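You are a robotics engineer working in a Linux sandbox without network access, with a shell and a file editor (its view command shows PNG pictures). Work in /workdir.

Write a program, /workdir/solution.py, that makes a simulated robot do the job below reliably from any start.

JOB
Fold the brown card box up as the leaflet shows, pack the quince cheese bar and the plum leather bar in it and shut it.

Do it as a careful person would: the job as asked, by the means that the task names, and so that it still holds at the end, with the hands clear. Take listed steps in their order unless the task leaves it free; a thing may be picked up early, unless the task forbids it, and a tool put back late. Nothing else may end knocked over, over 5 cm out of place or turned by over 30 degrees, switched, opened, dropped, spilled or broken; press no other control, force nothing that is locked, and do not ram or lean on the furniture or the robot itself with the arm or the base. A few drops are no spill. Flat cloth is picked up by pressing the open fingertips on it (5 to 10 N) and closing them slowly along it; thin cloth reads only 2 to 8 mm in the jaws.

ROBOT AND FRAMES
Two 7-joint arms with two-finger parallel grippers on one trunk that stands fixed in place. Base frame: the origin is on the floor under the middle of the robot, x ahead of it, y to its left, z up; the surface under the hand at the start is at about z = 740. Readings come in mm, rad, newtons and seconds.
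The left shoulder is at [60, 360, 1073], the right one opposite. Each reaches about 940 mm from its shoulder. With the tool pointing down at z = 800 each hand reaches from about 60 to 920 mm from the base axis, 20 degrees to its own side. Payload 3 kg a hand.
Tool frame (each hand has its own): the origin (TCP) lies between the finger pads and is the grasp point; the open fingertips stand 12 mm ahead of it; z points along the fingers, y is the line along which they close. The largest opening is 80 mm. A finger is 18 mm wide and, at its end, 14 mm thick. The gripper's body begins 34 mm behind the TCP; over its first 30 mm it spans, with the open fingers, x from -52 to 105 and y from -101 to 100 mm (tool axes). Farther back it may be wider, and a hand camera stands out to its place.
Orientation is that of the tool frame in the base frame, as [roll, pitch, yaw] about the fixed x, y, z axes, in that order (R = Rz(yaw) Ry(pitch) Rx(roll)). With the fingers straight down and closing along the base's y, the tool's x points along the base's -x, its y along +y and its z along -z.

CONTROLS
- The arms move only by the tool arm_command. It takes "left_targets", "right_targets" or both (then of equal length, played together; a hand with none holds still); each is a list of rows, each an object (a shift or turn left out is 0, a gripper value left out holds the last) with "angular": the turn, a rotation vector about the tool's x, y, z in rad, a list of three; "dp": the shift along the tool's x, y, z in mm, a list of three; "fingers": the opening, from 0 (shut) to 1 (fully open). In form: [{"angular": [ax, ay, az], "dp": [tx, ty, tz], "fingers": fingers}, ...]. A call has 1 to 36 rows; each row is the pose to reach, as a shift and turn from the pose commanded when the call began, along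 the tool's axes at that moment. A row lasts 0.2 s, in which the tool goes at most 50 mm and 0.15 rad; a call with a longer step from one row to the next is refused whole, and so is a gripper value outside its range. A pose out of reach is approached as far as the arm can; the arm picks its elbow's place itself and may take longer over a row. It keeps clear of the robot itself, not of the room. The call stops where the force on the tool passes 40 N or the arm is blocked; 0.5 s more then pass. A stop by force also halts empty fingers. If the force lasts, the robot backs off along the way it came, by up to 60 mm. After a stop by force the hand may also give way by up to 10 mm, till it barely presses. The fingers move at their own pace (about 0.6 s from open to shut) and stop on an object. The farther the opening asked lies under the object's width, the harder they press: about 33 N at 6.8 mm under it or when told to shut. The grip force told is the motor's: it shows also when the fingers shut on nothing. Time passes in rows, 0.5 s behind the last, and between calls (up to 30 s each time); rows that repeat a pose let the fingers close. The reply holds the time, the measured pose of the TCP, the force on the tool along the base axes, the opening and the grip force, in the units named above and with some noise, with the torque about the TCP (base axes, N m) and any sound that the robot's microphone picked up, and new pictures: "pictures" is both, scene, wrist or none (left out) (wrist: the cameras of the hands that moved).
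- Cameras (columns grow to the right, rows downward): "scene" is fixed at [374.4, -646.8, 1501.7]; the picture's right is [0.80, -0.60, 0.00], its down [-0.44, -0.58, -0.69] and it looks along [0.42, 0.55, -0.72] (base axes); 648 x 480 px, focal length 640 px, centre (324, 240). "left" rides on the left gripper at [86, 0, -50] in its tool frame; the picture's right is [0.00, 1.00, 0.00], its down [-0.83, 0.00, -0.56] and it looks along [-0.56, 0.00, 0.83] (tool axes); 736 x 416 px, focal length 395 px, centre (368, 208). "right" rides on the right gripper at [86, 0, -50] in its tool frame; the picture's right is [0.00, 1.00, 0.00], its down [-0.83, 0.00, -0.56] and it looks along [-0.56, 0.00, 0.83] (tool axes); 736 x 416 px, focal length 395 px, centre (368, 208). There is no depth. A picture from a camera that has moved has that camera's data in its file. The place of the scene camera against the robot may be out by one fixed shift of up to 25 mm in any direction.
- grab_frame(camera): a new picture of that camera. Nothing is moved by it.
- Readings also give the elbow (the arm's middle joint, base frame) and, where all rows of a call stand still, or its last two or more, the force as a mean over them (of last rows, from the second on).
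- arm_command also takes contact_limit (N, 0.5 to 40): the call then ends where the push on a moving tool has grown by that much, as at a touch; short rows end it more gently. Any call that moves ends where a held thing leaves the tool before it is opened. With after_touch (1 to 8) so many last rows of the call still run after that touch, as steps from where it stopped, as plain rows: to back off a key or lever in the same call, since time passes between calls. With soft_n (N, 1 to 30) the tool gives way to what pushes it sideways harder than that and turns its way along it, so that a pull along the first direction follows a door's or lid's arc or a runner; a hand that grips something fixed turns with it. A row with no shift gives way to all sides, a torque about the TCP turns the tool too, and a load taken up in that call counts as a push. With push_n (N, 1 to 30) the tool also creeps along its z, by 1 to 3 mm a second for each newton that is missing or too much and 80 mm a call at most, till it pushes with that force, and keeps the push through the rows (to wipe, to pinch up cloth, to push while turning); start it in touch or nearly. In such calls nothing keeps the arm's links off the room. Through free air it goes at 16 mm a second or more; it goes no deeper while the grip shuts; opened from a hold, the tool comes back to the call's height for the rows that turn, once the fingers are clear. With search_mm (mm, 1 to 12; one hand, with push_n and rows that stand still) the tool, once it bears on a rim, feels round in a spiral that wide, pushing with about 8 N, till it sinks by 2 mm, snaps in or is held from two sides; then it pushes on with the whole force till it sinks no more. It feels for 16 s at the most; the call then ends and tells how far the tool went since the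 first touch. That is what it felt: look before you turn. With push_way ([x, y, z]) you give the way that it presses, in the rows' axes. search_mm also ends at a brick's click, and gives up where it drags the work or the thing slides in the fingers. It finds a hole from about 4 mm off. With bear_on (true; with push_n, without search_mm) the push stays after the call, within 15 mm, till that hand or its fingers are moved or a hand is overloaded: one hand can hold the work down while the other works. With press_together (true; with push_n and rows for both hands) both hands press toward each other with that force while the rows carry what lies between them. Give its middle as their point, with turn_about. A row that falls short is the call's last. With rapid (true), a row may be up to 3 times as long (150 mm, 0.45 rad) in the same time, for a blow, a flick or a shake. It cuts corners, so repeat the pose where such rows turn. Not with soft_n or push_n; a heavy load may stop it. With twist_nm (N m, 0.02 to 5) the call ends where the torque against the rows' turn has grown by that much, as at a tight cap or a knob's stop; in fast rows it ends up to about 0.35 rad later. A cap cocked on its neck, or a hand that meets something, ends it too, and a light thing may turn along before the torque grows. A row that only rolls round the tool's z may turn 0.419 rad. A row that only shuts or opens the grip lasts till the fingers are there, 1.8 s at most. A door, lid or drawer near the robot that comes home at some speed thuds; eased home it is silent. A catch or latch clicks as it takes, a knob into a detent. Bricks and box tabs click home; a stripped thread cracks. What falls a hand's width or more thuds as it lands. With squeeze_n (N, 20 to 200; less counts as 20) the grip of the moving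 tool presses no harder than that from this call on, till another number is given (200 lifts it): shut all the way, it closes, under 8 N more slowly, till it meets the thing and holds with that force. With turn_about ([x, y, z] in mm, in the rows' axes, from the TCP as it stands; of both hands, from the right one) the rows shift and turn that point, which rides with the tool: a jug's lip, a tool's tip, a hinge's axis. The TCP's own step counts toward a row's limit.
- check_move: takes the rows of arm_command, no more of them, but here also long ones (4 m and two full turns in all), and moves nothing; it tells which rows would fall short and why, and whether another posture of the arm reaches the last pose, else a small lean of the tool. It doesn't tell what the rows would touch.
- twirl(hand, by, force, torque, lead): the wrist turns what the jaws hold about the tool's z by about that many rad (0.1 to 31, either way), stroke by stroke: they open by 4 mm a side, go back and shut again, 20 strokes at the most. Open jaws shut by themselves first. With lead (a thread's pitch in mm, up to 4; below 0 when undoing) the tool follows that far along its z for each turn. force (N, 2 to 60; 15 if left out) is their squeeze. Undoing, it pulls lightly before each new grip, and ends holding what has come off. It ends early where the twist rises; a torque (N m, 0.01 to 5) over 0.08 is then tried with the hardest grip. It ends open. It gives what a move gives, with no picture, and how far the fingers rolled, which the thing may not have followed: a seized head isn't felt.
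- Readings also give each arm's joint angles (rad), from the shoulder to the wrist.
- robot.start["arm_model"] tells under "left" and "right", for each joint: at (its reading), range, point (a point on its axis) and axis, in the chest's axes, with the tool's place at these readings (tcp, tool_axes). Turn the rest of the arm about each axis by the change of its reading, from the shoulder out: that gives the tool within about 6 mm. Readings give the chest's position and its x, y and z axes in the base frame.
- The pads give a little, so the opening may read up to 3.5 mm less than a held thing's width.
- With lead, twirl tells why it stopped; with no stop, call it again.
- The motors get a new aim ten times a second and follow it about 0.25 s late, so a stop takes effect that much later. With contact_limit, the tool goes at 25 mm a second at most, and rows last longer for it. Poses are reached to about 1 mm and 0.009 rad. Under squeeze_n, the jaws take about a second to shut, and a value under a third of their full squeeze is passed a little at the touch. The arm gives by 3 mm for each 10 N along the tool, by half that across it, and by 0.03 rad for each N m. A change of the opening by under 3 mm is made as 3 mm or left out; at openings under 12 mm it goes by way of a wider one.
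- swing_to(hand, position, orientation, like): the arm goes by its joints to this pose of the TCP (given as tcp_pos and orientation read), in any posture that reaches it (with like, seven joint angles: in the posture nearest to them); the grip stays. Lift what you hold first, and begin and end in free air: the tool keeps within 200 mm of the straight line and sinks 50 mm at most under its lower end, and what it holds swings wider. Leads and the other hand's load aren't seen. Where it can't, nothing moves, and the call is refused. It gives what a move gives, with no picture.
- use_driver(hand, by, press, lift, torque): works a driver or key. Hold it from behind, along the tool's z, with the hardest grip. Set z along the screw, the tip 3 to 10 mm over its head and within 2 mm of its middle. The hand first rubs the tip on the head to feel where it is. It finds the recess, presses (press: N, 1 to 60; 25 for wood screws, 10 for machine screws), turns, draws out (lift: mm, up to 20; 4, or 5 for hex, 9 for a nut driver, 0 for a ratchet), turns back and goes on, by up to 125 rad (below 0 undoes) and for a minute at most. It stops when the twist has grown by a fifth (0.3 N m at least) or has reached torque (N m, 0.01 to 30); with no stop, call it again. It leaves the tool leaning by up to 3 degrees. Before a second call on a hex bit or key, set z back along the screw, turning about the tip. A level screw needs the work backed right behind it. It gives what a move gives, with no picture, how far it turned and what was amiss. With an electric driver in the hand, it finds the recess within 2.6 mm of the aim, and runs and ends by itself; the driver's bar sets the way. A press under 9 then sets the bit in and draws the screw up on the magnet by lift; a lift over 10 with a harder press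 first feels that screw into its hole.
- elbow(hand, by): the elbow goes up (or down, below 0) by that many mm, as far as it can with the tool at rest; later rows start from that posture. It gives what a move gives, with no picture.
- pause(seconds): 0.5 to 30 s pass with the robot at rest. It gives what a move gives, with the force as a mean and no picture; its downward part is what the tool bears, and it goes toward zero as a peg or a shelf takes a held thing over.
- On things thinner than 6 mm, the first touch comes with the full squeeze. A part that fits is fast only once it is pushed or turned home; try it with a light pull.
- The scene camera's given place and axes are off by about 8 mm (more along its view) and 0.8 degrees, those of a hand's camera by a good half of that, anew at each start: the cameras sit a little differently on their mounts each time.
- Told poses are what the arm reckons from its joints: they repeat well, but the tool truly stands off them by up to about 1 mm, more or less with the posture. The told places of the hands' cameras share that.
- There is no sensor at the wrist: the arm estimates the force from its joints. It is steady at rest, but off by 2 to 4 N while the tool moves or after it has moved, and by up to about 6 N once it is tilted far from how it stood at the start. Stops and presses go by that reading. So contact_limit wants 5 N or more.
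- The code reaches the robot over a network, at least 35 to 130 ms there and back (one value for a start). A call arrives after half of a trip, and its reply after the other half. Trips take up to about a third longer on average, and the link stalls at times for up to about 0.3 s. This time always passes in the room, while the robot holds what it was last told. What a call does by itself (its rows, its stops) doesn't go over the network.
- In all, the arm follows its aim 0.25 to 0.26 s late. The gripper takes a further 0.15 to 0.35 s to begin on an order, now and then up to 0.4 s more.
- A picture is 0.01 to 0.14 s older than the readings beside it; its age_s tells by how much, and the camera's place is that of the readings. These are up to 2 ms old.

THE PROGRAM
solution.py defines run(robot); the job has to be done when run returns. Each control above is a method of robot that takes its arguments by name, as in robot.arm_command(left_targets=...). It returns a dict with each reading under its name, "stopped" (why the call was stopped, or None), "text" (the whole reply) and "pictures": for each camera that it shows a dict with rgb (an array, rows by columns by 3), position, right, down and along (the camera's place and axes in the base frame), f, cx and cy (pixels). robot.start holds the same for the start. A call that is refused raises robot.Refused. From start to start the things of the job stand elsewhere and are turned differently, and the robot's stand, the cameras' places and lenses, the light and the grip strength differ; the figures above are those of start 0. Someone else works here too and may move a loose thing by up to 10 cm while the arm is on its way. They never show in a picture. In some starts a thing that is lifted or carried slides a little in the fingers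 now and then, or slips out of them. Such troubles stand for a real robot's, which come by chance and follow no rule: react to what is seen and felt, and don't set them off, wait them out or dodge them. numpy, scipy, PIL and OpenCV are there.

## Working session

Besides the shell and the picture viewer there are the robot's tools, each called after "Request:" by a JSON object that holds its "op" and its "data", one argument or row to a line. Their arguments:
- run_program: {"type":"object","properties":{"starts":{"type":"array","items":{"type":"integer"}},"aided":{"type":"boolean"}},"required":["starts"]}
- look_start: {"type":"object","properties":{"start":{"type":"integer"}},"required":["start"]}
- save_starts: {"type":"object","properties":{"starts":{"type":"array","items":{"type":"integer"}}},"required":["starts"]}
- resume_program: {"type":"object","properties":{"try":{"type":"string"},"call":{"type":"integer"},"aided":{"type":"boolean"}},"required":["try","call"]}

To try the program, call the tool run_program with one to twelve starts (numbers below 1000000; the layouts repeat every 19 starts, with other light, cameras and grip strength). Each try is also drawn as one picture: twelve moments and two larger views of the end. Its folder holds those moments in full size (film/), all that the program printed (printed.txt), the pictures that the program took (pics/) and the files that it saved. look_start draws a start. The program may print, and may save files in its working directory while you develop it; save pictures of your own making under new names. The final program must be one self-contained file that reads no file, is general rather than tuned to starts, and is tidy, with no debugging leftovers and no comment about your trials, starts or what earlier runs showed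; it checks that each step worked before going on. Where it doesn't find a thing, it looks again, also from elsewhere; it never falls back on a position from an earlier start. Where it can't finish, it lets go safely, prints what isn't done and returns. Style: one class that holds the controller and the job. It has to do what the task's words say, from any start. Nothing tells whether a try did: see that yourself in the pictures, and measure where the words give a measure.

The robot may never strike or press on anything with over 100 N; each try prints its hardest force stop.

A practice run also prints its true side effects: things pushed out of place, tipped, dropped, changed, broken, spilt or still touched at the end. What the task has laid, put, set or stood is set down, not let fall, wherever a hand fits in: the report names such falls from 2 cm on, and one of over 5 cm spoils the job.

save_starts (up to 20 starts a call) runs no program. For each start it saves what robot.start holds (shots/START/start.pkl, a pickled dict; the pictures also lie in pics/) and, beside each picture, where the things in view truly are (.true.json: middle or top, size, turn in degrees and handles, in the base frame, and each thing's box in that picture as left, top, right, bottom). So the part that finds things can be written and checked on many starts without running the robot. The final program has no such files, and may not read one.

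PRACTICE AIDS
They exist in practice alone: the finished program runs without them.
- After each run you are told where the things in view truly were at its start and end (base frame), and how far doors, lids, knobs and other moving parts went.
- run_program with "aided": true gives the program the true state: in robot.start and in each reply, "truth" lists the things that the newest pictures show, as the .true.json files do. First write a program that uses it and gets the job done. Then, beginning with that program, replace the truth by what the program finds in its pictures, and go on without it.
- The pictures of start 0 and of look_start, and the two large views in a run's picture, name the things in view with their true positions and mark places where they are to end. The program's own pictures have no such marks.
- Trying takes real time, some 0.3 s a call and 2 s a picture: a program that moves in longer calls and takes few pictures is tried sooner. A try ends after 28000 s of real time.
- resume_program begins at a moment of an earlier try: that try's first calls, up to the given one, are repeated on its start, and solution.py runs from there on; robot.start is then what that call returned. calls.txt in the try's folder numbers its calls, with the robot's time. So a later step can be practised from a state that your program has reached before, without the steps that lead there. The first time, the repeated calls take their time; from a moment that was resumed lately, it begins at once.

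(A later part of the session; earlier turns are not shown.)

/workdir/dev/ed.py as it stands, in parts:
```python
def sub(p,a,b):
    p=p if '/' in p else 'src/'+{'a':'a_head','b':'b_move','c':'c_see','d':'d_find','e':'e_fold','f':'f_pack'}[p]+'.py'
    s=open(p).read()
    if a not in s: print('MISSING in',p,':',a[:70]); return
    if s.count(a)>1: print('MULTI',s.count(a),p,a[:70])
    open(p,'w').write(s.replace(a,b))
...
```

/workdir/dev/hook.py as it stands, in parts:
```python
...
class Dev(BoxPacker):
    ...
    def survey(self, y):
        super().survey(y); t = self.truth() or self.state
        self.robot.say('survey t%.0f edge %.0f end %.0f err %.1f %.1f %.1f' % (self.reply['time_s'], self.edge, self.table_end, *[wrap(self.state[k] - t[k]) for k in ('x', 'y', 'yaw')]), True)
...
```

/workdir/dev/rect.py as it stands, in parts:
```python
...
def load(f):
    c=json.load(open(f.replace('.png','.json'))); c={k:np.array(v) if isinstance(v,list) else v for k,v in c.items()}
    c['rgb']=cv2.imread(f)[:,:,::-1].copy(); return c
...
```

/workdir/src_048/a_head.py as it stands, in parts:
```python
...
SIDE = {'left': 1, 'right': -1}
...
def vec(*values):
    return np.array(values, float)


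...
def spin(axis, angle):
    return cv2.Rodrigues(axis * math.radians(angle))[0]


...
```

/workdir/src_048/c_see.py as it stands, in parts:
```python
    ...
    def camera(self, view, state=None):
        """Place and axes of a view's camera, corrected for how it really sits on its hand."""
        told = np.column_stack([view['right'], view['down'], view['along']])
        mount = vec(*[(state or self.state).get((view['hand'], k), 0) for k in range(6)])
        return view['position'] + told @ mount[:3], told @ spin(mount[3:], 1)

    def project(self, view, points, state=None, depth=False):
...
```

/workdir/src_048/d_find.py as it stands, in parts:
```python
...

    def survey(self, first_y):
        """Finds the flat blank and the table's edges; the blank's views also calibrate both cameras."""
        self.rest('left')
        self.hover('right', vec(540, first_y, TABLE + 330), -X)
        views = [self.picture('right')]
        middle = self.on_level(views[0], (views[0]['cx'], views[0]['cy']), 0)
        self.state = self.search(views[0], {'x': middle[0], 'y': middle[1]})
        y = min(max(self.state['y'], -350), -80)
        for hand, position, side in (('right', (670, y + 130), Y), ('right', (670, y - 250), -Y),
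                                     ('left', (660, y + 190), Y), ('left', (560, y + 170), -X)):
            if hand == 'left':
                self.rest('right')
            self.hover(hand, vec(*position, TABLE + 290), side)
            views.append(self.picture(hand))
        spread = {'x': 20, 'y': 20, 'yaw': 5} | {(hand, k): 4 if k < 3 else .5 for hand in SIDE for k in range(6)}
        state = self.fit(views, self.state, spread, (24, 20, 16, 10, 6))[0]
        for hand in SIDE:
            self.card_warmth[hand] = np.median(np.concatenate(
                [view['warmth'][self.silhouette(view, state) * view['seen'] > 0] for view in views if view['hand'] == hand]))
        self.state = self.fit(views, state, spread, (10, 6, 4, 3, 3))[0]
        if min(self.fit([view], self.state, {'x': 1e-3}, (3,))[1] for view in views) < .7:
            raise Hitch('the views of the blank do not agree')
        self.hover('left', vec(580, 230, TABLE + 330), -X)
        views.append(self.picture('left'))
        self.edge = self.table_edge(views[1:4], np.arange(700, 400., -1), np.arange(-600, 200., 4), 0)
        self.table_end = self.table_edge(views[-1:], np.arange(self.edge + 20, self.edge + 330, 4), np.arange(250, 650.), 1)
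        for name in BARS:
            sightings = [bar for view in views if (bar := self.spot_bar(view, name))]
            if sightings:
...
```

```bash
cd /workdir; cat src/f_pack.py src/z_run.py; cat dev/hook.py dev/ed.py dev/mk.py dev/x2.py
```

```text
    # ------------------------------------------------------------------ the bars

    def rake(self, bar):
        """Draws a bar that lies too far off for an upright grip toward the left arm, with a fingertip on it."""
        point = vec(bar['x'], bar['y'], 0)
        left_line = self.reach('left', point)
        hand = min(SIDE, key=lambda hand: np.linalg.norm(self.reach(hand, point)))
        line = self.reach(hand, point)
        tilt = np.interp(np.linalg.norm(line), (780, 815, 845, 865, 885), (0, 10, 20, 30, 38))
        turn = axes(unit(line) * sin(tilt) - Z * cos(tilt), vec(cos(15), -sin(15), 0))
        start = point - 4 * unit(line) + Z * (TABLE + 16.5 + abs(turn[2, :2]) @ (9, 14)) - 12 * turn[:, 2]
        end = start - unit(left_line) * (np.linalg.norm(left_line) - 725)
        self.rest(OTHER[hand])
        self.move(hand, *self.over(hand, (start + 50 * Z - 60 * unit(line), turn, 0), 170), (start + 10 * Z, turn, 0))
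        self.move(hand, (start, turn, 0), (start, turn, 0), stride=5)
        self.move(hand, (end, turn, 0), stride=12)
        self.move(hand, self.raised(hand, 50))
        bar['x'], bar['y'] = end[:2] + 12 * turn[:2, 2]

    def in_box(self, bar):
        """A bar's x and y in the box frame."""
        return (spin(Z, -self.state['yaw']) @ vec(bar['x'] - self.state['x'], bar['y'] - self.state['y'], 0))[:2]

    def carry_bar(self, name, goal, clear):
        """Takes a bar up by that much and sets it down where goal() tells."""
        hand, bar = 'left', self.bars[name]

        def pose(place, up, opening):
            level = 3 * (max(abs(self.in_box(place))) < 85)
            heading = wrap(place['yaw'] + 60, 180) - 60
            return vec(place['x'], place['y'], TABLE + level + 20 + up), spin(Z, heading) @ DOWN, opening

        def set_down(place):
            self.move(hand, *self.over(hand, pose(place, 8, 0), 20 + clear), pose(place, 0, 0), squeeze_n=20)
            self.move(hand, pose(place, 0, 55))
            self.move(hand, pose(place, 80, 55), squeeze_n=200)
            self.bars[name] = dict(place)

        wide = 58 if max(abs(self.in_box(bar))) < 85 else 70
        self.move(hand, *self.over(hand, pose(bar, 22, wide), 120))
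        self.move(hand, pose(bar, 0, wide), stride=4, contact_limit=8)
        self.move(hand, pose(bar, 0, 0), squeeze_n=20)
        if not 43 < self.opening(hand) < 53:
            raise Hitch(f'the {name} is not in the fingers')
        try:
            place = goal()
            self.move(hand, *self.over(hand, pose(place, clear - 3, 0), 20 + clear), squeeze_n=20)
            place = goal()
            if np.linalg.norm(self.reach(hand, (place['x'], place['y']))) > 785:
                raise Hitch(f'the place for the {name} is out of reach')
            set_down(place)
        except Hitch:
            self.bars[name] = dict(bar, x=self.aim[hand][0][0], y=self.aim[hand][0][1])
            if self.opening(hand) > 40 and self.reply[hand + '_finger_force'] > 8:
                set_down(bar)
            raise

    def put_bar(self, name, goal, slack, clear):
        """Brings a bar to where goal() tells, within this slack across and along it."""
        for _ in range(8):
            try:
                place, bar = goal(), self.find_bar(name)
                off = spin(Z, -place['yaw']) @ vec(bar['x'] - place['x'], bar['y'] - place['y'], 0)
                if (abs(off[1]) < slack and abs(off[0]) < 1.6 * slack and bar['misfit'] < 2.5
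                        and abs(wrap(bar['yaw'] - place['yaw'], 180)) < slack):
                    return
                if np.linalg.norm(self.reach('left', (bar['x'], bar['y']))) > 790:
                    self.rake(bar)
                else:
                    self.carry_bar(name, goal, clear)
            except Hitch as trouble:
                print(f'Moving the {name}:', trouble)
                self.withdraw()
        raise Stuck(f'the {name} is not in its place')

    def park_bars(self):
        """Lays the bars side by side beyond the room that the folding needs."""
        spots = [{'x': self.edge + inset, 'y': min(self.table_end - 68, 325), 'yaw': 90} for inset in (178, 263)]
        for name in BARS:
            if name not in self.bars:
                self.find_bar(name)
        names = sorted(BARS, key=lambda name: np.linalg.norm(self.reach('left', (self.bars[name]['x'], self.bars[name]['y']))))
        second = self.bars[names[1]]
        spots.sort(key=lambda spot: -math.hypot(spot['x'] - second['x'], spot['y'] - second['y']))
        for name, spot in zip(names, spots):
            self.put_bar(name, lambda: spot, 15, 26)

    def pack(self, name, x, place):
        def goal():
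            self.look('right', 400)
            middle = self.at((x, -5, 0), -Z, Y)[0]
            return {'x': middle[0], 'y': middle[1], 'yaw': self.state['yaw'] + 90}

        self.step('the box is not ready for packing', ('right', 400), lambda _: self.is_at(*place), place, None)
        self.put_bar(name, goal, 8, 62)

    # ------------------------------------------------------------------ shutting

    def shut(self):
        """The left hand swings the lid up; the right lowers it while the left turns the flap in."""
        back, lid, flap = (self.state.get(name, 0) for name in ('back', 'lid', 'flap'))
        flap = max(flap, 75 - back - lid)

        def on_flap(t, opening, out=0):
            angles = {'back': back + (90 - back) * min(1.15 * t, 1), 'lid': lid + (35 - lid) * t ** 3,
                      'flap': flap + (50 - flap) * t}
            return self.at((-30, -315.6 - out, 1.5), Y, -X, opening, 'flap', angles)

        def astride(gap):
            """One finger behind the back wall, the other on the lid, which is open by gap degrees."""
            along, up, closing = vec(cos(gap), sin(gap)), vec(-sin(gap), cos(gap)), vec(cos(25), sin(25))
            y, z = vec(-86.5, 49.7) + 56.9 * along + (1.5 + max(0, 14 * sin(gap - 25))) * up - 30 * closing
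            return self.at((30, y, z), vec(0, sin(25), -cos(25)), -X, 60)

        def guide(y, z):
            """The shut fingers' inner corner at this point."""
            return self.at((0, y + 9 * cos(10), z - 9 * sin(10)), vec(0, -sin(10), -cos(10)), Y, 0)

        def lower(gaps, enough):
            for gap in gaps:
                self.move('right', astride(gap), stride=2)
                if self.measured('right')[0][2] < astride(enough)[0][2]:
                    break

        self.move('left', *self.over('left', on_flap(0, 56, 55), 130 + 2 * back), on_flap(0, 56))
        self.pinch('left', on_flap(0, 0))
        self.move('left', *[on_flap(t, 0) for t in np.linspace(0, 1, 16)[1:]])
        self.check_pinch('left')
        self.state.update(back=86, lid=39, flap=52)
        self.look_unmoved('right', 235, slack=20)
        position, turn, _ = astride(55)
        self.move('right', *self.over('right', (position + vec(0, -60, 10), turn, 60), 140), astride(55))
        self.move('left', *[on_flap(1, 40)] * 3, on_flap(1, 40, 60))
        self.move('right', *[astride(gap) for gap in (50, 45, 40, 35, 30, 25, 21, 17)], stride=4)
        self.move('left', on_flap(1, 40, 120), *self.over('left', guide(150, 150), 150), guide(112, 72))
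        self.move('left', guide(98, 70), guide(85, 62), guide(73, 57), stride=5)
        lower((13, 10, 7, 4, 1), 9.5)
        self.move('left', guide(100, 62))
        lower((3, 0, -3), 1.5)
        self.move('left', guide(140, 80))
        self.move('right', (self.aim['right'][0] + vec(0, -100, 160), turn, None))
        self.state.update(back=88, lid=92, flap=87)

    def press_lid(self):
        self.press('left', self.at((0, 55, 49), -Z, Y, 50), 120)
        self.move('left', self.raised('left', 50))

    def lid_gap(self):
        return 180 - self.state.get('back', 0) - self.state.get('lid', 0)

    # ------------------------------------------------------------------ the job

    def step(self, lack, sight, done, place, action):
        """Looks, brings the box to the step's place and acts, till a look shows that the step is done."""
        hand, tries = sight[0], 5
        for _ in range(16):
            try:
                self.rest(OTHER[hand])
                if done(self.look(*sight)):
                    return
                if not tries:
                    break
                if self.is_at(*place):
                    tries -= 1
                    action()
                else:
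                    self.bring(hand, *place)
            except Hitch as trouble:
                print(f'While {lack}:', trouble)
                self.withdraw(hand)
        raise Stuck(lack)

    def stand_up(self, hand, name, place):
        """Bends a side or wing at the table's edge and presses it over, farther each time, till it stays upright."""
        y, grip, least, first_aim = (0, 22, 86.3, 148) if name[0] == 'side' else (-232, 18, 90, 153)
        sight = hand, 190 - y, {name: range(0, 103, 3)}, 30 * name[1]
        aims = itertools.count(first_aim, 2)
        self.step(f'a {name[0]} is not bent', sight, lambda _: self.state[name] > 40, place,
                  lambda: self.bend_up(hand, name, y, grip))
        self.step(f'a {name[0]} does not stand', sight, lambda _: self.state[name] > least, (*place[:3], 24),
                  lambda: self.press_over(hand, name, y, min(next(aims), self.state[name] + 85)))

    def fold_tray(self):
        self.stand_up('right', ('side', -1), (87, -140, -5, 10))
        self.stand_up('right', ('side', 1), (87, -180, -180, 10))
        place = 66, -60, -180, 6
        for hand, e in (('right', 1), ('left', -1)):
            self.step('the ears are not folded in', (hand, 215), lambda view: not self.open_ears(view, e), place,
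                      lambda: self.fold_ears(hand, e))
        self.step('the front wall is not raised', ('right', 240, {'front': range(0, 91, 3)}),
                  lambda _: self.state['front'] > 19, (66, -60, -180, 4), lambda: self.lift('right', 'front', 78.5, 121.5, 58, 30))
        loose = {'front': range(15, 94, 3), 'top': (0, 50), 'inner': (0, 28, 55)}
        self.step('the front wall is not locked', ('right', 215, loose),
                  lambda _: self.state['front'] > 80 and self.clicks, (66, -60, -180, 12),
                  lambda: self.press_front() if self.state['front'] > 80 else self.roll_front())
        self.state.update(LOCKED)

    def fold_lid(self):
        sight, place = ('left', 330, {'back': range(0, 61, 3)}), (66, -60, -180, 20)
        self.step('the back wall is not raised', sight, lambda _: self.state['back'] > 14, place, self.crease_back)
        self.step('the lid does not lie flat', sight, lambda _: self.state['back'] < 3, place, self.lay_lid_down)
        self.step('the flap is not bent', ('left', 410, {'flap': range(0, 76, 3)}), lambda _: self.state['flap'] > 38,
                  (49, -125, -180, 4), lambda: self.lift('left', 'flap', 61, -321.6, 88, 50))
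        self.state.update(back=3.7, lid=-1)
        self.stand_up('left', ('wing', 1), (87, -125, -180, 10))
        self.stand_up('right', ('wing', -1), (87, 80, 0, 10))

    def pack_and_shut(self):
        for name, x in zip(BARS, (-35, 35)):
            self.pack(name, x, (87, 80, 0, 20))
        loose = {'back': range(0, 91, 6), 'lid': range(0, 97, 6), 'flap': (47, 87)}
        self.step('the box is not shut', ('left', 200, loose, -60, 340, True),
                  lambda _: self.lid_gap() < 7, (90, 190, 0, 12),
                  lambda: self.press_lid() if self.lid_gap() < 15 else self.shut())

    def find_everything(self):
        for first_y in (-280, -140, -400):
            try:
                return self.survey(first_y)
            except Hitch as trouble:
                print('While looking round:', trouble)
        raise Stuck('the flat box cannot be found')

    def work(self):
        stages = [('finding the things', self.find_everything), ('making room', self.park_bars),
                  ('folding the tray', self.fold_tray), ('folding the lid', self.fold_lid),
                  ('packing and shutting', self.pack_and_shut)]
        try:
            while stages:
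                stages[0][1]()
                stages.pop(0)
            print('The box is folded, packed and shut.')
        except (Stuck, Hitch) as trouble:
            print(f'Given up: {trouble}. Not done:', ', '.join(name for name, _ in stages))
            self.withdraw()
        for hand in SIDE:
            try:
                self.rest(hand)
            except (Stuck, Hitch) as trouble:
                print('While clearing the hands,', trouble)


def run(robot):
    BoxPacker(robot).work()


# ---- development only
import pickle, traceback
NAMES = {'front wall': 'front', 'wall top': 'top', 'inner wall': 'inner', 'back wall': 'back', 'lid': 'lid', 'lid flap': 'flap'}
for _w, _s in (('right', -1), ('left', 1)):
    NAMES.update({_w + ' side': ('side', _s), _w + ' lid wing': ('wing', _s), _w + ' front ear': ('ear', _s, 1), _w + ' back ear': ('ear', _s, -1)})
def short(k): return k if isinstance(k, str) else k[0][0] + ''.join('+' if v > 0 else '-' for v in k[1:])
class Spy:
    def __init__(s, robot):
        s.robot = robot; s.start = robot.start; s.Refused = robot.Refused; s.T = {}; s.n = 0; s.log = []; s.note(robot.start)
    def note(s, r):
        for t in r.get('truth') or []: s.T[t['name'].replace('brown card box ', '')] = t
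    def __getattr__(s, name):
        def call(**kw):
            r = getattr(s.robot, name)(**kw); s.n += 1; s.note(r)
            if name == 'grab_frame': return r
            if name == 'swing_to': s.say('  !! %d swing %s' % (s.n, kw['hand']), True)
            for l in r['text'].split('\n'):
                if any(w in l for w in ('reach', 'heard', 'stopped')): s.say('  !! %d %s' % (s.n, l[:170]), True)
            s.say('    c%d t%.0f ' % (s.n, r['time_s']) + ' '.join('%s%s o%.1f F%s q%.1f/%.1f/%.1f' % (h[0], np.round(r[h + '_tcp_pos']).astype(int).tolist(), r[h + '_opening'], np.round(r[h + '_ft_force']).astype(int).tolist(), *[r[h + '_joint angles'][k] for k in (2, 4, 5)]) for h in SIDE if h + '_targets' in kw or kw.get('hand') == h)
                  + ' ' + ' '.join('%s=%.1f' % (short(NAMES[k]), t['now']) for k, t in s.T.items() if k in NAMES and abs(t['now']) > 1.5) + (' box%s' % (s.T['brown card box']['centre'] + [s.T['brown card box']['yaw']]) if 'brown card box' in s.T else ''))
            return r
        return call
    def say(s, text, loud=False):
        open('trace.txt', 'a').write(text + '\n')
        if loud: open('loud.txt', 'a').write(text + '\n')
class Dev(BoxPacker):
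    HELP = False
    def truth(self):
        T = self.robot.T
        if 'brown card box' not in T: return None
        b = T['brown card box']; st = {'x': b['centre'][0], 'y': b['centre'][1], 'yaw': wrap(b['yaw'] - 180)}
        st.update({v: T[k]['now'] for k, v in NAMES.items() if k in T})
        return st
    def picture(self, hand):
        view = super().picture(hand)
        self.robot.log.append({'n': self.robot.n, 'hand': hand, 'position': view['position'], 'state': dict(self.state), 'truth': self.truth(), 'warmth': dict(self.card_warmth), 'edge': (self.edge, self.table_end),
                               'reply': {k: v for k, v in self.reply.items() if k not in ('pictures', 'text', 'truth')}, 'bars': {n: self.robot.T.get(n) for n in BARS}, 'stack': [f.name for f in traceback.extract_stack()[-6:-1]]})
        return view
    def locate(self, view, loose):
        state, share = super().locate(view, loose)
        self.robot.log[-1].update(loose=loose, result=dict(state), share=share)
        t = self.truth()
        msg = '  look %d %s t%.0f sh%.2f (%.0f %.0f %.1f) ' % (self.robot.n, view['hand'][0], self.reply['time_s'], share, state['x'] - self.edge, state['y'], wrap(state['yaw'])) + ' '.join('%s=%.0f' % (short(k), state[k]) for k in loose)
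        if t is None: self.robot.say(msg, share < .8); return state, share
        err = {k: wrap(state.get(k, 0) - t[k]) for k in ('x', 'y', 'yaw', *loose) if k in t}
        bad = share < .66 or any(abs(v) > (3.5 if k in ('x', 'y') else 2 if k == 'yaw' else 6) for k, v in err.items())
        self.robot.say(msg + ' err ' + ' '.join('%s%.1f' % (short(k), v) for k, v in err.items()) + (' BAD' if bad else ''), bad)
        if bad and self.HELP:
            self.robot.say('     truth ' + ' '.join('%s=%.0f' % (short(k), v) for k, v in t.items() if abs(v) > 2))
            return {**state, **{k: (v if abs(v) > 3 or k in ('x', 'y', 'yaw') else 0) for k, v in t.items()}}, 1
        return state, share
    def ear_angle(self, view, ear):
        a = super().ear_angle(view, ear); t = self.truth()
        self.robot.log[-1].setdefault('ears', []).append(ear)
        if t is None or ear not in t: self.robot.say('  ear %s %.0f' % (short(ear), a)); return a
        self.robot.say('  ear %s %.0f true %.1f' % (short(ear), a, t[ear]), abs(a - t[ear]) > 4)
        return t[ear] if self.HELP else a
    def find_bar(self, name):
        bar = super().find_bar(name); t = self.robot.T.get(name)
        err = (bar['x'] - t['centre'][0], bar['y'] - t['centre'][1], wrap(bar['yaw'] - t['yaw'], 180)) if t else (0, 0, 0)
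        self.robot.say('  bar %d %s (%.0f %.0f %.0f) misfit %.1f err %.1f %.1f %.1f' % (self.robot.n, name[0], bar['x'], bar['y'], bar['yaw'], bar['misfit'], *err), max(map(abs, err)) > 3.5)
        return bar
    def survey(self, y):
        super().survey(y); t = self.truth() or self.state
        self.robot.say('survey t%.0f edge %.0f end %.0f err %.1f %.1f %.1f' % (self.reply['time_s'], self.edge, self.table_end, *[wrap(self.state[k] - t[k]) for k in ('x', 'y', 'yaw')]), True)
    def step(self, lack, *a):
        n = self.robot.n
        super().step(lack, *a); t = self.truth() or self.state
        new = {k: round(v) for k, v in t.items() if k in PANELS}; old = getattr(self, 'shown', {}); self.shown = new
        self.robot.say('ok c%d t%.0f %s | ' % (self.robot.n, self.reply['time_s'], lack.replace(' is not', '').replace(' does not', '').replace('the ', '')) + ' '.join('%s=%d' % (short(k), v) for k, v in new.items() if abs(v - old.get(k, 0)) > 2), True)
        self.keep()
    def keep(self):
        pickle.dump(self.robot.log, open('log.pkl', 'wb'))
        self.marks = getattr(self, 'marks', {}); self.marks[self.robot.n] = {k: getattr(self, k) for k in ('state', 'card_warmth', 'edge', 'table_end', 'bars', 'aim')}
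        self.marks[self.robot.n] = pickle.loads(pickle.dumps(self.marks[self.robot.n]))
        pickle.dump(self.marks, open('marks.pkl', 'wb'))
def run(robot):
    j = Dev(Spy(robot))
    try: j.work()
    finally: j.keep()
def sub(p,a,b):
    p=p if '/' in p else 'src/'+{'a':'a_head','b':'b_move','c':'c_see','d':'d_find','e':'e_fold','f':'f_pack'}[p]+'.py'
    s=open(p).read()
    if a not in s: print('MISSING in',p,':',a[:70]); return
    if s.count(a)>1: print('MULTI',s.count(a),p,a[:70])
    open(p,'w').write(s.replace(a,b))
def between(p,a,b,new):
    p=p if '/' in p else 'src/'+{'a':'a_head','b':'b_move','c':'c_see','d':'d_find','e':'e_fold','f':'f_pack'}[p]+'.py'
    s=open(p).read(); i=s.index(a); k=s.index(b,i) if b else len(s); open(p,'w').write(s[:i]+new+s[k:])
"""mk.py RUN:MARK ... -> dev/_marks.py with the controller's memory at these marks"""
import sys,pickle,base64,glob
M=[]
for a in sys.argv[1:]:
    run,n=a.split(':'); d=f'/workdir/runs/{run.replace("_","_start")}'
    m=pickle.load(open(d+'/marks.pkl','rb'))[int(n)]
    t=[float(l.split()[1]) for l in open(d+'/calls.txt') if l.split()[0]==n][0]
    M.append((t,m)); print(a,t)
open('/workdir/dev/_marks.py','w').write(f'''
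import base64
MARKS = pickle.loads(base64.b64decode({base64.b64encode(pickle.dumps(M))!r}))
def resumed(robot):
    j = Dev(Spy(robot))
    m = min(MARKS, key=lambda m: abs(m[0] - robot.start['time_s']) + sum(np.linalg.norm(m[1]['aim'][h][0] - j.aim[h][0]) for h in SIDE))[1]
    for k in ('state', 'card_warmth', 'edge', 'table_end', 'bars'): setattr(j, k, m[k])
    return j
''')
def run(robot):
    j = resumed(robot)
    if robot.start['time_s'] > 385: j.state.update(SPRUNG)
    try:
        loose = {'front': range(15, 94, 3), 'top': (0, 50), 'inner': (0, 28, 55)}
        j.step('the front wall is not locked', ('right', 215, loose),
                  lambda _: j.state['front'] > 80 and j.clicks, (66, -60, -180, 12),
                  lambda: j.press_front() if j.state['front'] > 80 else j.roll_front())
    except (Hitch, Stuck) as e: print(e)
    finally: j.keep()
```

```bash
cd /workdir; cat > /tmp/e1.py <<'EOF'
exec(open('dev/ed.py').read())
sub('c','''        """Place and axes of a view's camera, corrected for how it really sits on its hand."""
        told = np.column_stack([view['right'], view['down'], view['along']])
        mount = vec(*[(state or self.state).get((view['hand'], k), 0) for k in range(6)])
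        return view['position'] + told @ mount[:3], told @ spin(mount[3:], 1)
''','''        """Place and axes of a view's camera, corrected for how it sits on its hand and how the arm leans."""
        told = np.column_stack([view['right'], view['down'], view['along']])
        errors = vec(*[(state or self.state).get((view['hand'], k), 0) for k in range(8)])
        return view['position'] + told @ errors[:3], spin(vec(*errors[6:], 0), 1) @ told @ spin(errors[3:6], 1)
''')
sub('d','''        spread = {'x': 20, 'y': 20, 'yaw': 5} | {(hand, k): 4 if k < 3 else .5 for hand in SIDE for k in range(6)}
''','''        spread = {'x': 20, 'y': 20, 'yaw': 5}
        spread |= {(hand, k): error for hand in SIDE for k, error in enumerate((4, 4, 4, .5, .5, .5, .3, .3))}
''')
sub('d','def survey(self, first_y):','def survey(self, first_y, least):')
sub('d','''(3,))[1] for view in views) < .7:''','''(3,))[1] for view in views) < least:''')
sub('f','''        for first_y in (-280, -140, -400):
            try:
                return self.survey(first_y)''','''        for first_y, least in ((-280, .8), (-140, .7), (-400, .5)):
            try:
                return self.survey(first_y, least)''')
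sub('dev/hook.py','''    def survey(self, y):
        super().survey(y);''','''    def survey(self, *a):
        super().survey(*a);''')
EOF
python3 /tmp/e1.py; cat dev/tr.py; cat dev/jq.py; ls dev; ls runs | tail -30; cat runs/048_start316/loud.txt | cut -c1-200 | head -60
```

```text
"""tr.py RUN FROM TO : the trace, with only the angles that changed"""
import sys,re
d,a,b=sys.argv[1],int(sys.argv[2]),int(sys.argv[3]); last={}
for l in open(f'/workdir/runs/{d.replace("_","_start")}/trace.txt'):
    m=re.match(r'\s*(?:ok c|c|look |!! |bar )(\d+)',l)
    if m: n=int(m[1])
    elif not last: continue
    l=l.strip()
    if l.startswith('c'):
        now=dict(re.findall(r'(\S+)=(\S+)',l)); box=re.search(r'box\[(.*)\]',l); 
        if box: now['box']=box[1].replace('.0','').replace(' ','')
        head=re.sub(r' \S+=\S+','',l.split(' box[')[0]).replace(', ',',')
        l=head+' '+' '.join(f'{k}={v}' for k,v in now.items() if last.get(k)!=v)+''.join(f' {k}=0' for k in last if k not in now); last=now
    if a<=n<=b: print(l[:230])
import pickle,sys,numpy as np,math
sys.path.insert(0,'dev')
from scipy.spatial.transform import Rotation as R
for d in sys.argv[1:]:
    L=pickle.load(open(f'runs/{d.replace("_","_start")}/log.pkl','rb'))
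    for h,S in (('left',1),('right',-1)):
        out=[];last=None
        for e in L:
            if e['hand']!=h: continue
            q=np.array(e['reply'][h+'_joint angles']); p=e['reply'][h+'_tcp_pos']
            if last is not None and abs(q-last).max()<.15: continue
            last=q
            out.append('%d:%.1f/%.1f/%.1f/%.1f'%(e['n'],q[0],q[1],q[2],q[4]))
        print(d,h[0],' '.join(out))
_marks.py
base.py
close.py
col.py
dry.py
e1.py
e2.py
e3.py
e4.py
ed.py
edges.py
geo.py
hook.py
job.py
jq.py
kin.py
lay.py
lid.py
lv.py
mk.py
mont.py
rect.py
t1.py
tr.py
vt.py
x1.py
x2.py
x3.py
042_start14
042_start15
042_start17
042_start3
042_start6
042_start7
043_start13
044_start13
045_start0
045_start1
045_start13
045_start14
045_start3
045_start5
045_start6
045_start7
046_start7
047_start7
048_start192
048_start213
048_start236
048_start256
048_start276
048_start296
048_start316
048_start338
048_start358
048_start378
048_start398
048_start406
survey t53 edge 521 end 500 err 1.0 -0.9 0.2
  !! 72 right hand out of reach, approached as far as the arm can: row 2 (row 2: joint 6 at its end (1 is at the shoulder); short by 3.0 mm and 0.105 rad)
  !! 76 swing right
  !! 80 right hand out of reach, approached as far as the arm can: row 2 (row 2: joint 6 at its end (1 is at the shoulder); short by 2.0 mm and 0.105 rad)
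  !! 84 swing right
  !! 88 right hand out of reach, approached as far as the arm can: row 2 (row 2: joint 6 at its end (1 is at the shoulder); short by 2.0 mm and 0.052 rad)
  !! 92 swing right
  !! 96 right hand out of reach, approached as far as the arm can: row 2 (row 2: joint 6 at its end (1 is at the shoulder); short by 2.0 mm and 0.07 rad)
  !! 100 swing right
ok c107 t226 a side bent | s-=52
ok c120 t263 a side stand | s-=87 e-+=-11 e--=-11
ok c135 t301 a side bent | s+=50
ok c148 t339 a side stand | s+=89 e++=-19 e+-=-19
ok c176 t398 ears are not folded in | e-+=84 e++=84
ok c198 t451 ears are not folded in | e--=84 e+-=84
ok c209 t477 front wall raised | front=28
  !! 218 stopped in row 4 (left hand): the force on the tool passed its limit at 40 N (the readings are from after the stop); the commanded pose is now the measured one
  !! 240 heard: click, click
  look 246 r t542 sh0.94 (69 -58 -179.8) front=89 top=47 inner=26 err x0.7 y-0.2 yaw0.2 front-0.2 top-35.5 inner-70.7 BAD
ok c246 t542 front wall locked | front=89 top=83 inner=96 s-=89 e-+=90 s+=90 e++=90
ok c257 t566 back wall raised | back=32
ok c271 t600 lid lie flat | back=0
ok c288 t635 flap bent | back=3 flap=47
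ok c303 t664 a wing bent | w+=50
ok c316 t701 a wing stand | w+=93
ok c332 t741 a wing bent | w-=50
ok c345 t778 a wing stand | w-=94
ok c347 t780 box ready for packing | 
  bar 362 q (584 72 89) misfit 1.9 err 5.1 -0.6 -1.1
ok c364 t805 box ready for packing | 
  !! 413 swing left
ok c414 t903 box shut | back=88 lid=93 flap=87 e--=90 e+-=90
```

```bash
cd /workdir; python3 dev/tr.py 048_316 66 108; cat dev/kin.py; python3 - <<'EOF'
import pickle
s=pickle.load(open('shots/0/start.pkl','rb'))
import pprint; pprint.pprint(s['arm_model']['right'])
EOF
```

```text
c66 t134 r[608,-170,756] o79.4 F[6,0,14] q0.1/-0.2/0.4  box=614,-137,741,176
c67 t135 r[604,-170,778] o80.0 F[1,0,-1] q0.1/-0.1/0.5  box=612,-137,742,176
c68 t137 r[569,-241,970] o80.0 F[1,-1,0] q0.2/-0.0/0.8  
look 69 r t137 sh0.93 (92 -139 -4.3) s-=2 err x1.2 y-1.7 yaw-0.3 s-1.6
c70 t142 r[490,-128,754] o50.0 F[-1,0,2] q-0.9/0.4/-0.5  
c71 t143 r[490,-129,754] o2.9 F[-1,-1,1] q-0.9/0.4/-0.5 s-=18.4 box=615,-138,742,175
!! 72 right hand out of reach, approached as far as the arm can: row 2 (row 2: joint 6 at its end (1 is at the shoulder); short by 3.0 mm and 0.105 rad)
c72 t145 r[492,-130,760] o2.9 F[0,0,0] q-1.0/-0.0/-0.6 s-=28.2 box=614,-138,742,175
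c73 t146 r[492,-130,760] o39.9 F[2,-1,0] q-1.0/-0.0/-0.6 s-=9.0 box=613,-138,742,175
c74 t147 r[440,-126,790] o39.9 F[2,-1,0] q-1.0/-0.0/-0.5 s-=9.1 box=612,-138,742,175
c75 t151 r[577,-240,970] o79.8 F[0,1,2] q-2.2/-0.2/0.8 
!! 76 swing right
c76 t155 r[576,-240,970] o79.8 F[0,-2,2] q-0.0/-0.0/0.8 
look 77 r t155 sh0.88 (92 -140 -4.6) s-=13 err x1.3 y-1.8 yaw0.4 s-4.1
c78 t160 r[488,-130,754] o49.8 F[0,0,1] q-0.9/0.3/-0.5 
c79 t161 r[489,-130,754] o2.7 F[0,0,3] q-0.9/0.3/-0.5 s-=19.4 box=613,-139,742,175
!! 80 right hand out of reach, approached as far as the arm can: row 2 (row 2: joint 6 at its end (1 is at the shoulder); short by 2.0 mm and 0.105 rad)
c80 t162 r[492,-131,761] o2.7 F[-1,0,2] q-1.0/0.1/-0.6 s-=28.9 box=613,-140,743,175
c81 t164 r[492,-131,761] o39.9 F[0,-1,2] q-1.0/0.1/-0.6 s-=10.5 box=612,-140,742,175
c82 t165 r[441,-127,792] o39.9 F[0,-1,-2] q-1.0/0.1/-0.5 s-=10.6
c83 t168 r[577,-242,968] o79.8 F[-1,0,-3] q-2.2/-0.2/0.8 
!! 84 swing right
c84 t173 r[575,-241,970] o79.8 F[2,0,1] q-0.1/0.0/0.8 
look 85 r t173 sh0.90 (92 -142 -5.0) s-=15 err x0.8 y-2.2 yaw0.0 s-4.2
c86 t178 r[490,-131,753] o49.8 F[-2,-2,3] q-0.9/0.3/-0.5 
c87 t180 r[490,-130,753] o2.7 F[-2,-2,3] q-0.9/0.3/-0.5 s-=19.3 box=612,-141,742,175
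!! 88 right hand out of reach, approached as far as the arm can: row 2 (row 2: joint 6 at its end (1 is at the shoulder); short by 2.0 mm and 0.052 rad)
c88 t181 r[494,-132,763] o2.7 F[-1,1,1] q-1.0/0.1/-0.6 s-=31.8 box=613,-143,743,174
c89 t183 r[494,-132,762] o39.9 F[1,0,0] q-1.0/0.1/-0.6 s-=11.8 box=612,-143,742,174
c90 t184 r[444,-127,796] o39.9 F[1,-2,0] q-1.0/0.1/-0.5 box=605,-142,742,175
c91 t187 r[574,-243,970] o79.8 F[-2,-1,1] q-2.2/-0.1/0.8 
!! 92 swing right
c92 t192 r[574,-243,970] o79.8 F[0,0,0] q0.0/-0.0/0.8 
look 93 r t192 sh0.93 (85 -144 -5.3) s-=16 err x1.1 y-1.7 yaw-0.3 s-4.1
c94 t196 r[482,-132,754] o49.8 F[-3,0,3] q-0.9/0.3/-0.4 
c95 t198 r[483,-132,753] o2.7 F[2,-2,0] q-0.9/0.3/-0.4 s-=19.3 box=606,-143,742,174
!! 96 right hand out of reach, approached as far as the arm can: row 2 (row 2: joint 6 at its end (1 is at the shoulder); short by 2.0 mm and 0.07 rad)
c96 t199 r[486,-133,760] o2.7 F[-1,-2,0] q-1.0/0.1/-0.6 s-=30.4 box=606,-144,743,174
c97 t200 r[486,-133,760] o39.9 F[1,-1,0] q-1.0/0.1/-0.6 s-=12.4 box=606,-144,742,174
c98 t202 r[435,-129,793] o39.9 F[2,-1,1] q-1.0/0.1/-0.5 
c99 t205 r[569,-245,969] o79.8 F[0,-3,0] q-2.2/-0.1/0.8 
!! 100 swing right
c100 t209 r[566,-244,970] o79.8 F[1,-2,0] q0.0/-0.0/0.8 
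look 101 r t209 sh0.89 (86 -146 -5.7) s-=16 err x0.8 y-1.8 yaw0.3 s-3.8
c102 t214 r[485,-133,754] o49.8 F[-2,0,2] q-0.9/0.3/-0.4 
c103 t216 r[485,-134,754] o2.7 F[-3,0,0] q-0.9/0.3/-0.4 s-=19.1 box=607,-145,742,174
c104 t219 r[524,-137,775] o2.7 F[2,-2,2] q0.3/-0.1/0.6 s-=102.0 box=608,-145,742,174
c105 t223 r[488,-133,819] o60.1 F[1,-1,0] q-0.6/-0.6/-0.0 s-=52.1 box=607,-147,742,174
c106 t226 r[567,-247,969] o80.0 F[-1,0,0] q-0.7/0.1/0.8 
look 107 r t226 sh0.90 (87 -148 -5.8) s-=52 err x0.7 y-1.5 yaw0.2 s--0.1
ok c107 t226 a side bent | s-=52
look 108 r t226 sh0.90 (87 -149 -5.8) s-=52 err x0.7 y-1.5 yaw0.2 s--0.3
import pickle, numpy as np, math
from scipy.spatial.transform import Rotation as Rot
S=pickle.load(open('/workdir/shots/0/start.pkl','rb'))
def rodr(a,t):
    K=np.array([[0,-a[2],a[1]],[a[2],0,-a[0]],[-a[1],a[0],0]]); return np.eye(3)+math.sin(t)*K+(1-math.cos(t))*K@K
class Arm:
    def __init__(s,h):
        m=S['arm_model'][h]; s.h=h
        s.at=np.array(m['at']); s.rng=np.array(m['range']); o=np.array([0,0,1073.])
        s.pt=np.array(m['point'])+o; s.ax=np.array(m['axis']); s.ax/=np.linalg.norm(s.ax,axis=1)[:,None]
        s.tcp=np.array(m['tcp'])+o; s.R0=Rot.from_matrix(np.array(m['tool_axes']).T).as_matrix()
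    def fk(s,q):
        R=np.eye(3); t=np.zeros(3); P=[];A=[]
        for i in range(7):
            p=R@s.pt[i]+t; a=R@s.ax[i]; P.append(p);A.append(a)
            Q=rodr(a,q[i]-s.at[i]); R=Q@R; t=Q@(t-p)+p
        return R@s.tcp+t, R@s.R0, np.array(P), np.array(A)
    def ik(s,p,R,q,it=30):
        q=np.array(q,float)
        for k in range(it):
            pp,RR,P,A=s.fk(q)
            e=np.r_[(p-pp)/300,Rot.from_matrix(R@RR.T).as_rotvec()]
            if np.linalg.norm(e)<3e-4: break
            J=np.vstack([np.cross(A,pp-P).T/300,A.T])
            w=np.ones(7)
            for _ in range(3):
                Jw=J*w
                dq=w*(Jw.T@np.linalg.solve(Jw@Jw.T+1e-3*np.eye(6),e))
                lo=s.rng[:,0].copy(); lo[3]=0.5
                bad=((q+dq<lo)|(q+dq>s.rng[:,1]))&(w>0)
                if not bad.any(): break
                w[bad]=0
            q=np.clip(q+dq*min(1,0.3/max(1e-9,abs(dq).max())),lo,s.rng[:,1])
        pp,RR,_,_=s.fk(q)
        return q,np.linalg.norm(p-pp),np.linalg.norm(Rot.from_matrix(R@RR.T).as_rotvec())
    def spheres(s,q,opening=0):
        p,R,P,A=s.fk(q); out=[]
        def cap(a,b,r,n,name):
            for t in np.linspace(0,1,n): out.append((*(a+(b-a)*t),r,name))
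        cap(P[1],P[2],62,5,0); cap(P[3]-A[3]*55,P[3]+A[3]*55,58,3,1)
        u=A[4]*np.sign(A[4]@(P[4]-P[3])); f0=P[4]-384*u
        cap(f0,f0+u*140,58,3,2)
        side=A[5]*(1 if s.h=='right' else 1)
        cap(f0+u*170+side*55,P[4]+side*75,38,5,3)
        cap(P[4]-side*5,P[4]+side*50,50,2,4)
        z=R[:,2]; top=p-207*z
        cap(top-z*35,top+z*70,47,4,5); cap(P[4],top,48,3,4)
        T=lambda *v:p+R@np.array(v,float)
        cap(T(0,-75,-60),T(0,75,-60),27,7,6); cap(T(0,-72,-85),T(0,72,-85),30,6,6)
        cap(T(86,0,-52),T(92,0,-56),18,2,7); cap(T(30,0,-90),T(86,0,-55),8,5,7)
        cap(T(-40,0,-70),T(-40,0,-110),12,3,7)
        for sg in (-1,1): cap(T(0,sg*(opening/2+7),3),T(0,sg*(opening/2+14),-30),10,4,8)
        return np.array(out)
ARM={h:Arm(h) for h in ('left','right')}
NAMES=['upper','elbow','fore','fore2','wrist','link7','hand','cam','finger']
def gap(ql,qr,ol=0,orr=0):
    a=ARM['left'].spheres(ql,ol); b=ARM['right'].spheres(qr,orr)
    d=np.linalg.norm(a[:,None,:3]-b[None,:,:3],axis=2)-a[:,None,3]-b[None,:,3]
    i,j=np.unravel_index(d.argmin(),d.shape); return d[i,j],NAMES[int(a[i,4])],NAMES[int(b[j,4])]
class Fake:
    """kinematic stand-in for the robot"""
    class Refused(Exception): pass
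    def __init__(s,start=0,box=None):
        import json
        s.start=pickle.load(open(f'/workdir/shots/{start}/start.pkl','rb'))
        s.q={h:np.array(s.start[h+'_joint angles']) for h in ARM}; s.o={h:80. for h in ARM}
        s.pose={h:(np.array(s.start[h+'_tcp_pos']),Rot.from_euler('xyz',s.start[h+'_orientation']).as_matrix()) for h in ARM}
        T={}
        for c in ['scene','left','right']:
            for t in json.load(open(f'/workdir/shots/{start}/pics/000_{c}.true.json'))['things']: T[t['name']]=t
        if box: T['brown card box'].update(centre=[box[0],box[1],741],yaw=180+box[2])
        s.truth=list(T.values()); s.start['truth']=s.truth; s.t=0; s.n=0; s.verbose=True
    def reply(s,text=''):
        r=dict(s.start); r.update(text=text,stopped=None,time_s=s.t)
        for h in ARM:
            r[h+'_tcp_pos']=s.pose[h][0].tolist(); r[h+'_orientation']=Rot.from_matrix(s.pose[h][1]).as_euler('xyz').tolist(); r[h+'_joint angles']=s.q[h].tolist(); r[h+'_opening']=s.o[h]
        return r
    def arm_command(s,left_targets=None,right_targets=None,**kw):
        rows={h:t for h,t in (('left',left_targets),('right',right_targets)) if t}
        p0=dict(s.pose); n=len(next(iter(rows.values()))); worst=(1e9,); err={h:(0,0) for h in rows}; low={h:(1e9,) for h in rows}; s.n+=1
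        assert n<=36
        for i in range(n):
            for h,t in rows.items():
                w=t[i]; p=p0[h][0]+p0[h][1]@np.array(w.get('dp',[0,0,0])); R=p0[h][1]@Rot.from_rotvec(w.get('angular',[0,0,0])).as_matrix()
                if 'fingers' in w: s.o[h]=80*w['fingers']
                s.q[h],e,ea=ARM[h].ik(p,R,s.q[h]); s.pose[h]=(p,R); err[h]=max(err[h],(e,ea))
                sp=ARM[h].spheres(s.q[h],s.o[h]); sp=sp[(sp[:,4]<8)&(sp[:,0]+sp[:,3]>505)]
                if len(sp): k=(sp[:,2]-sp[:,3]).argmin(); low[h]=min(low[h],(sp[k,2]-sp[k,3]-740,NAMES[int(sp[k,4])]))
            worst=min(worst,gap(s.q['left'],s.q['right'],s.o['left'],s.o['right'])+(i,))
        s.t+=0.2*n+0.6
        msg=''
        if worst[0]<35: msg+=' GAP %.0f %s-%s row %d'%worst
        for h in rows:
            if err[h][0]>1.5 or err[h][1]>0.01: msg+=' %s SHORT %.0f %.2f'%(h,*err[h])
            if low[h][0]<8: msg+=' %s LOW %.0f %s'%(h,*low[h])
            m=np.minimum(s.q[h]-ARM[h].rng[:,0],ARM[h].rng[:,1]-s.q[h]); m[3]=min(m[3],s.q[h][3]-0.5)
            if m.min()<0.15: msg+=' %s LIMIT j%d %s'%(h,m.argmin()+1,np.round(s.q[h],2).tolist())
        if msg and s.verbose: print('   [fake call %d]'%s.n,msg)
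        return s.reply()
    def swing_to(s,hand,position,orientation,like=None):
        R=Rot.from_euler('xyz',orientation).as_matrix(); p=np.array(position)
        s.q[hand],e,ea=ARM[hand].ik(p,R,like if like is not None else s.q[hand],200); s.pose[hand]=(p,R); s.t+=3
        if e>1: print('   swing SHORT',e)
        return s.reply()
    def pause(s,seconds): s.t+=seconds; return s.reply()
    def grab_frame(s,camera): return s.reply()
{'at': [0.10123, 0.16301, 0.08011, 1.88496, -0.01484, 1.0945, 0.1864],
 'axis': [[0.0, 0.0, 1.0],
          [-0.101, 0.9949, 0.0],
          [0.1614, 0.0164, 0.9868],
          [-0.1792, 0.9837, 0.013],
          [0.8731, 0.1651, -0.4587],
          [-0.1859, 0.9826, -0.0002],
          [-0.0001, -0.0002, -1.0]],
 'point': [[60.0, -360.0, 0.0],
           [60.0, -360.0, 0.0],
           [111.0, -354.8, 311.8],
           [191.1, -340.1, 298.5],
           [563.7, -270.8, 195.6],
           [563.7, -270.8, 195.6],
           [650.2, -254.5, 88.6]],
 'range': [[-2.86234, 2.86234],
           [-1.72788, 1.72788],
           [-2.86234, 2.86234],
           [0.10472, 3.03687],
           [-2.86234, 2.86234],
           [-0.57596, 3.12414],
           [-3.64774, 2.07694]],
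 'slides': [False, False, False, False, False, False, False],
 'tcp': [650.2, -254.5, -11.4],
 'tool_axes': [[-1.0, -0.0006, 0.0001],
               [-0.0006, 1.0, -0.0002],
               [-0.0001, -0.0002, -1.0]]}
```

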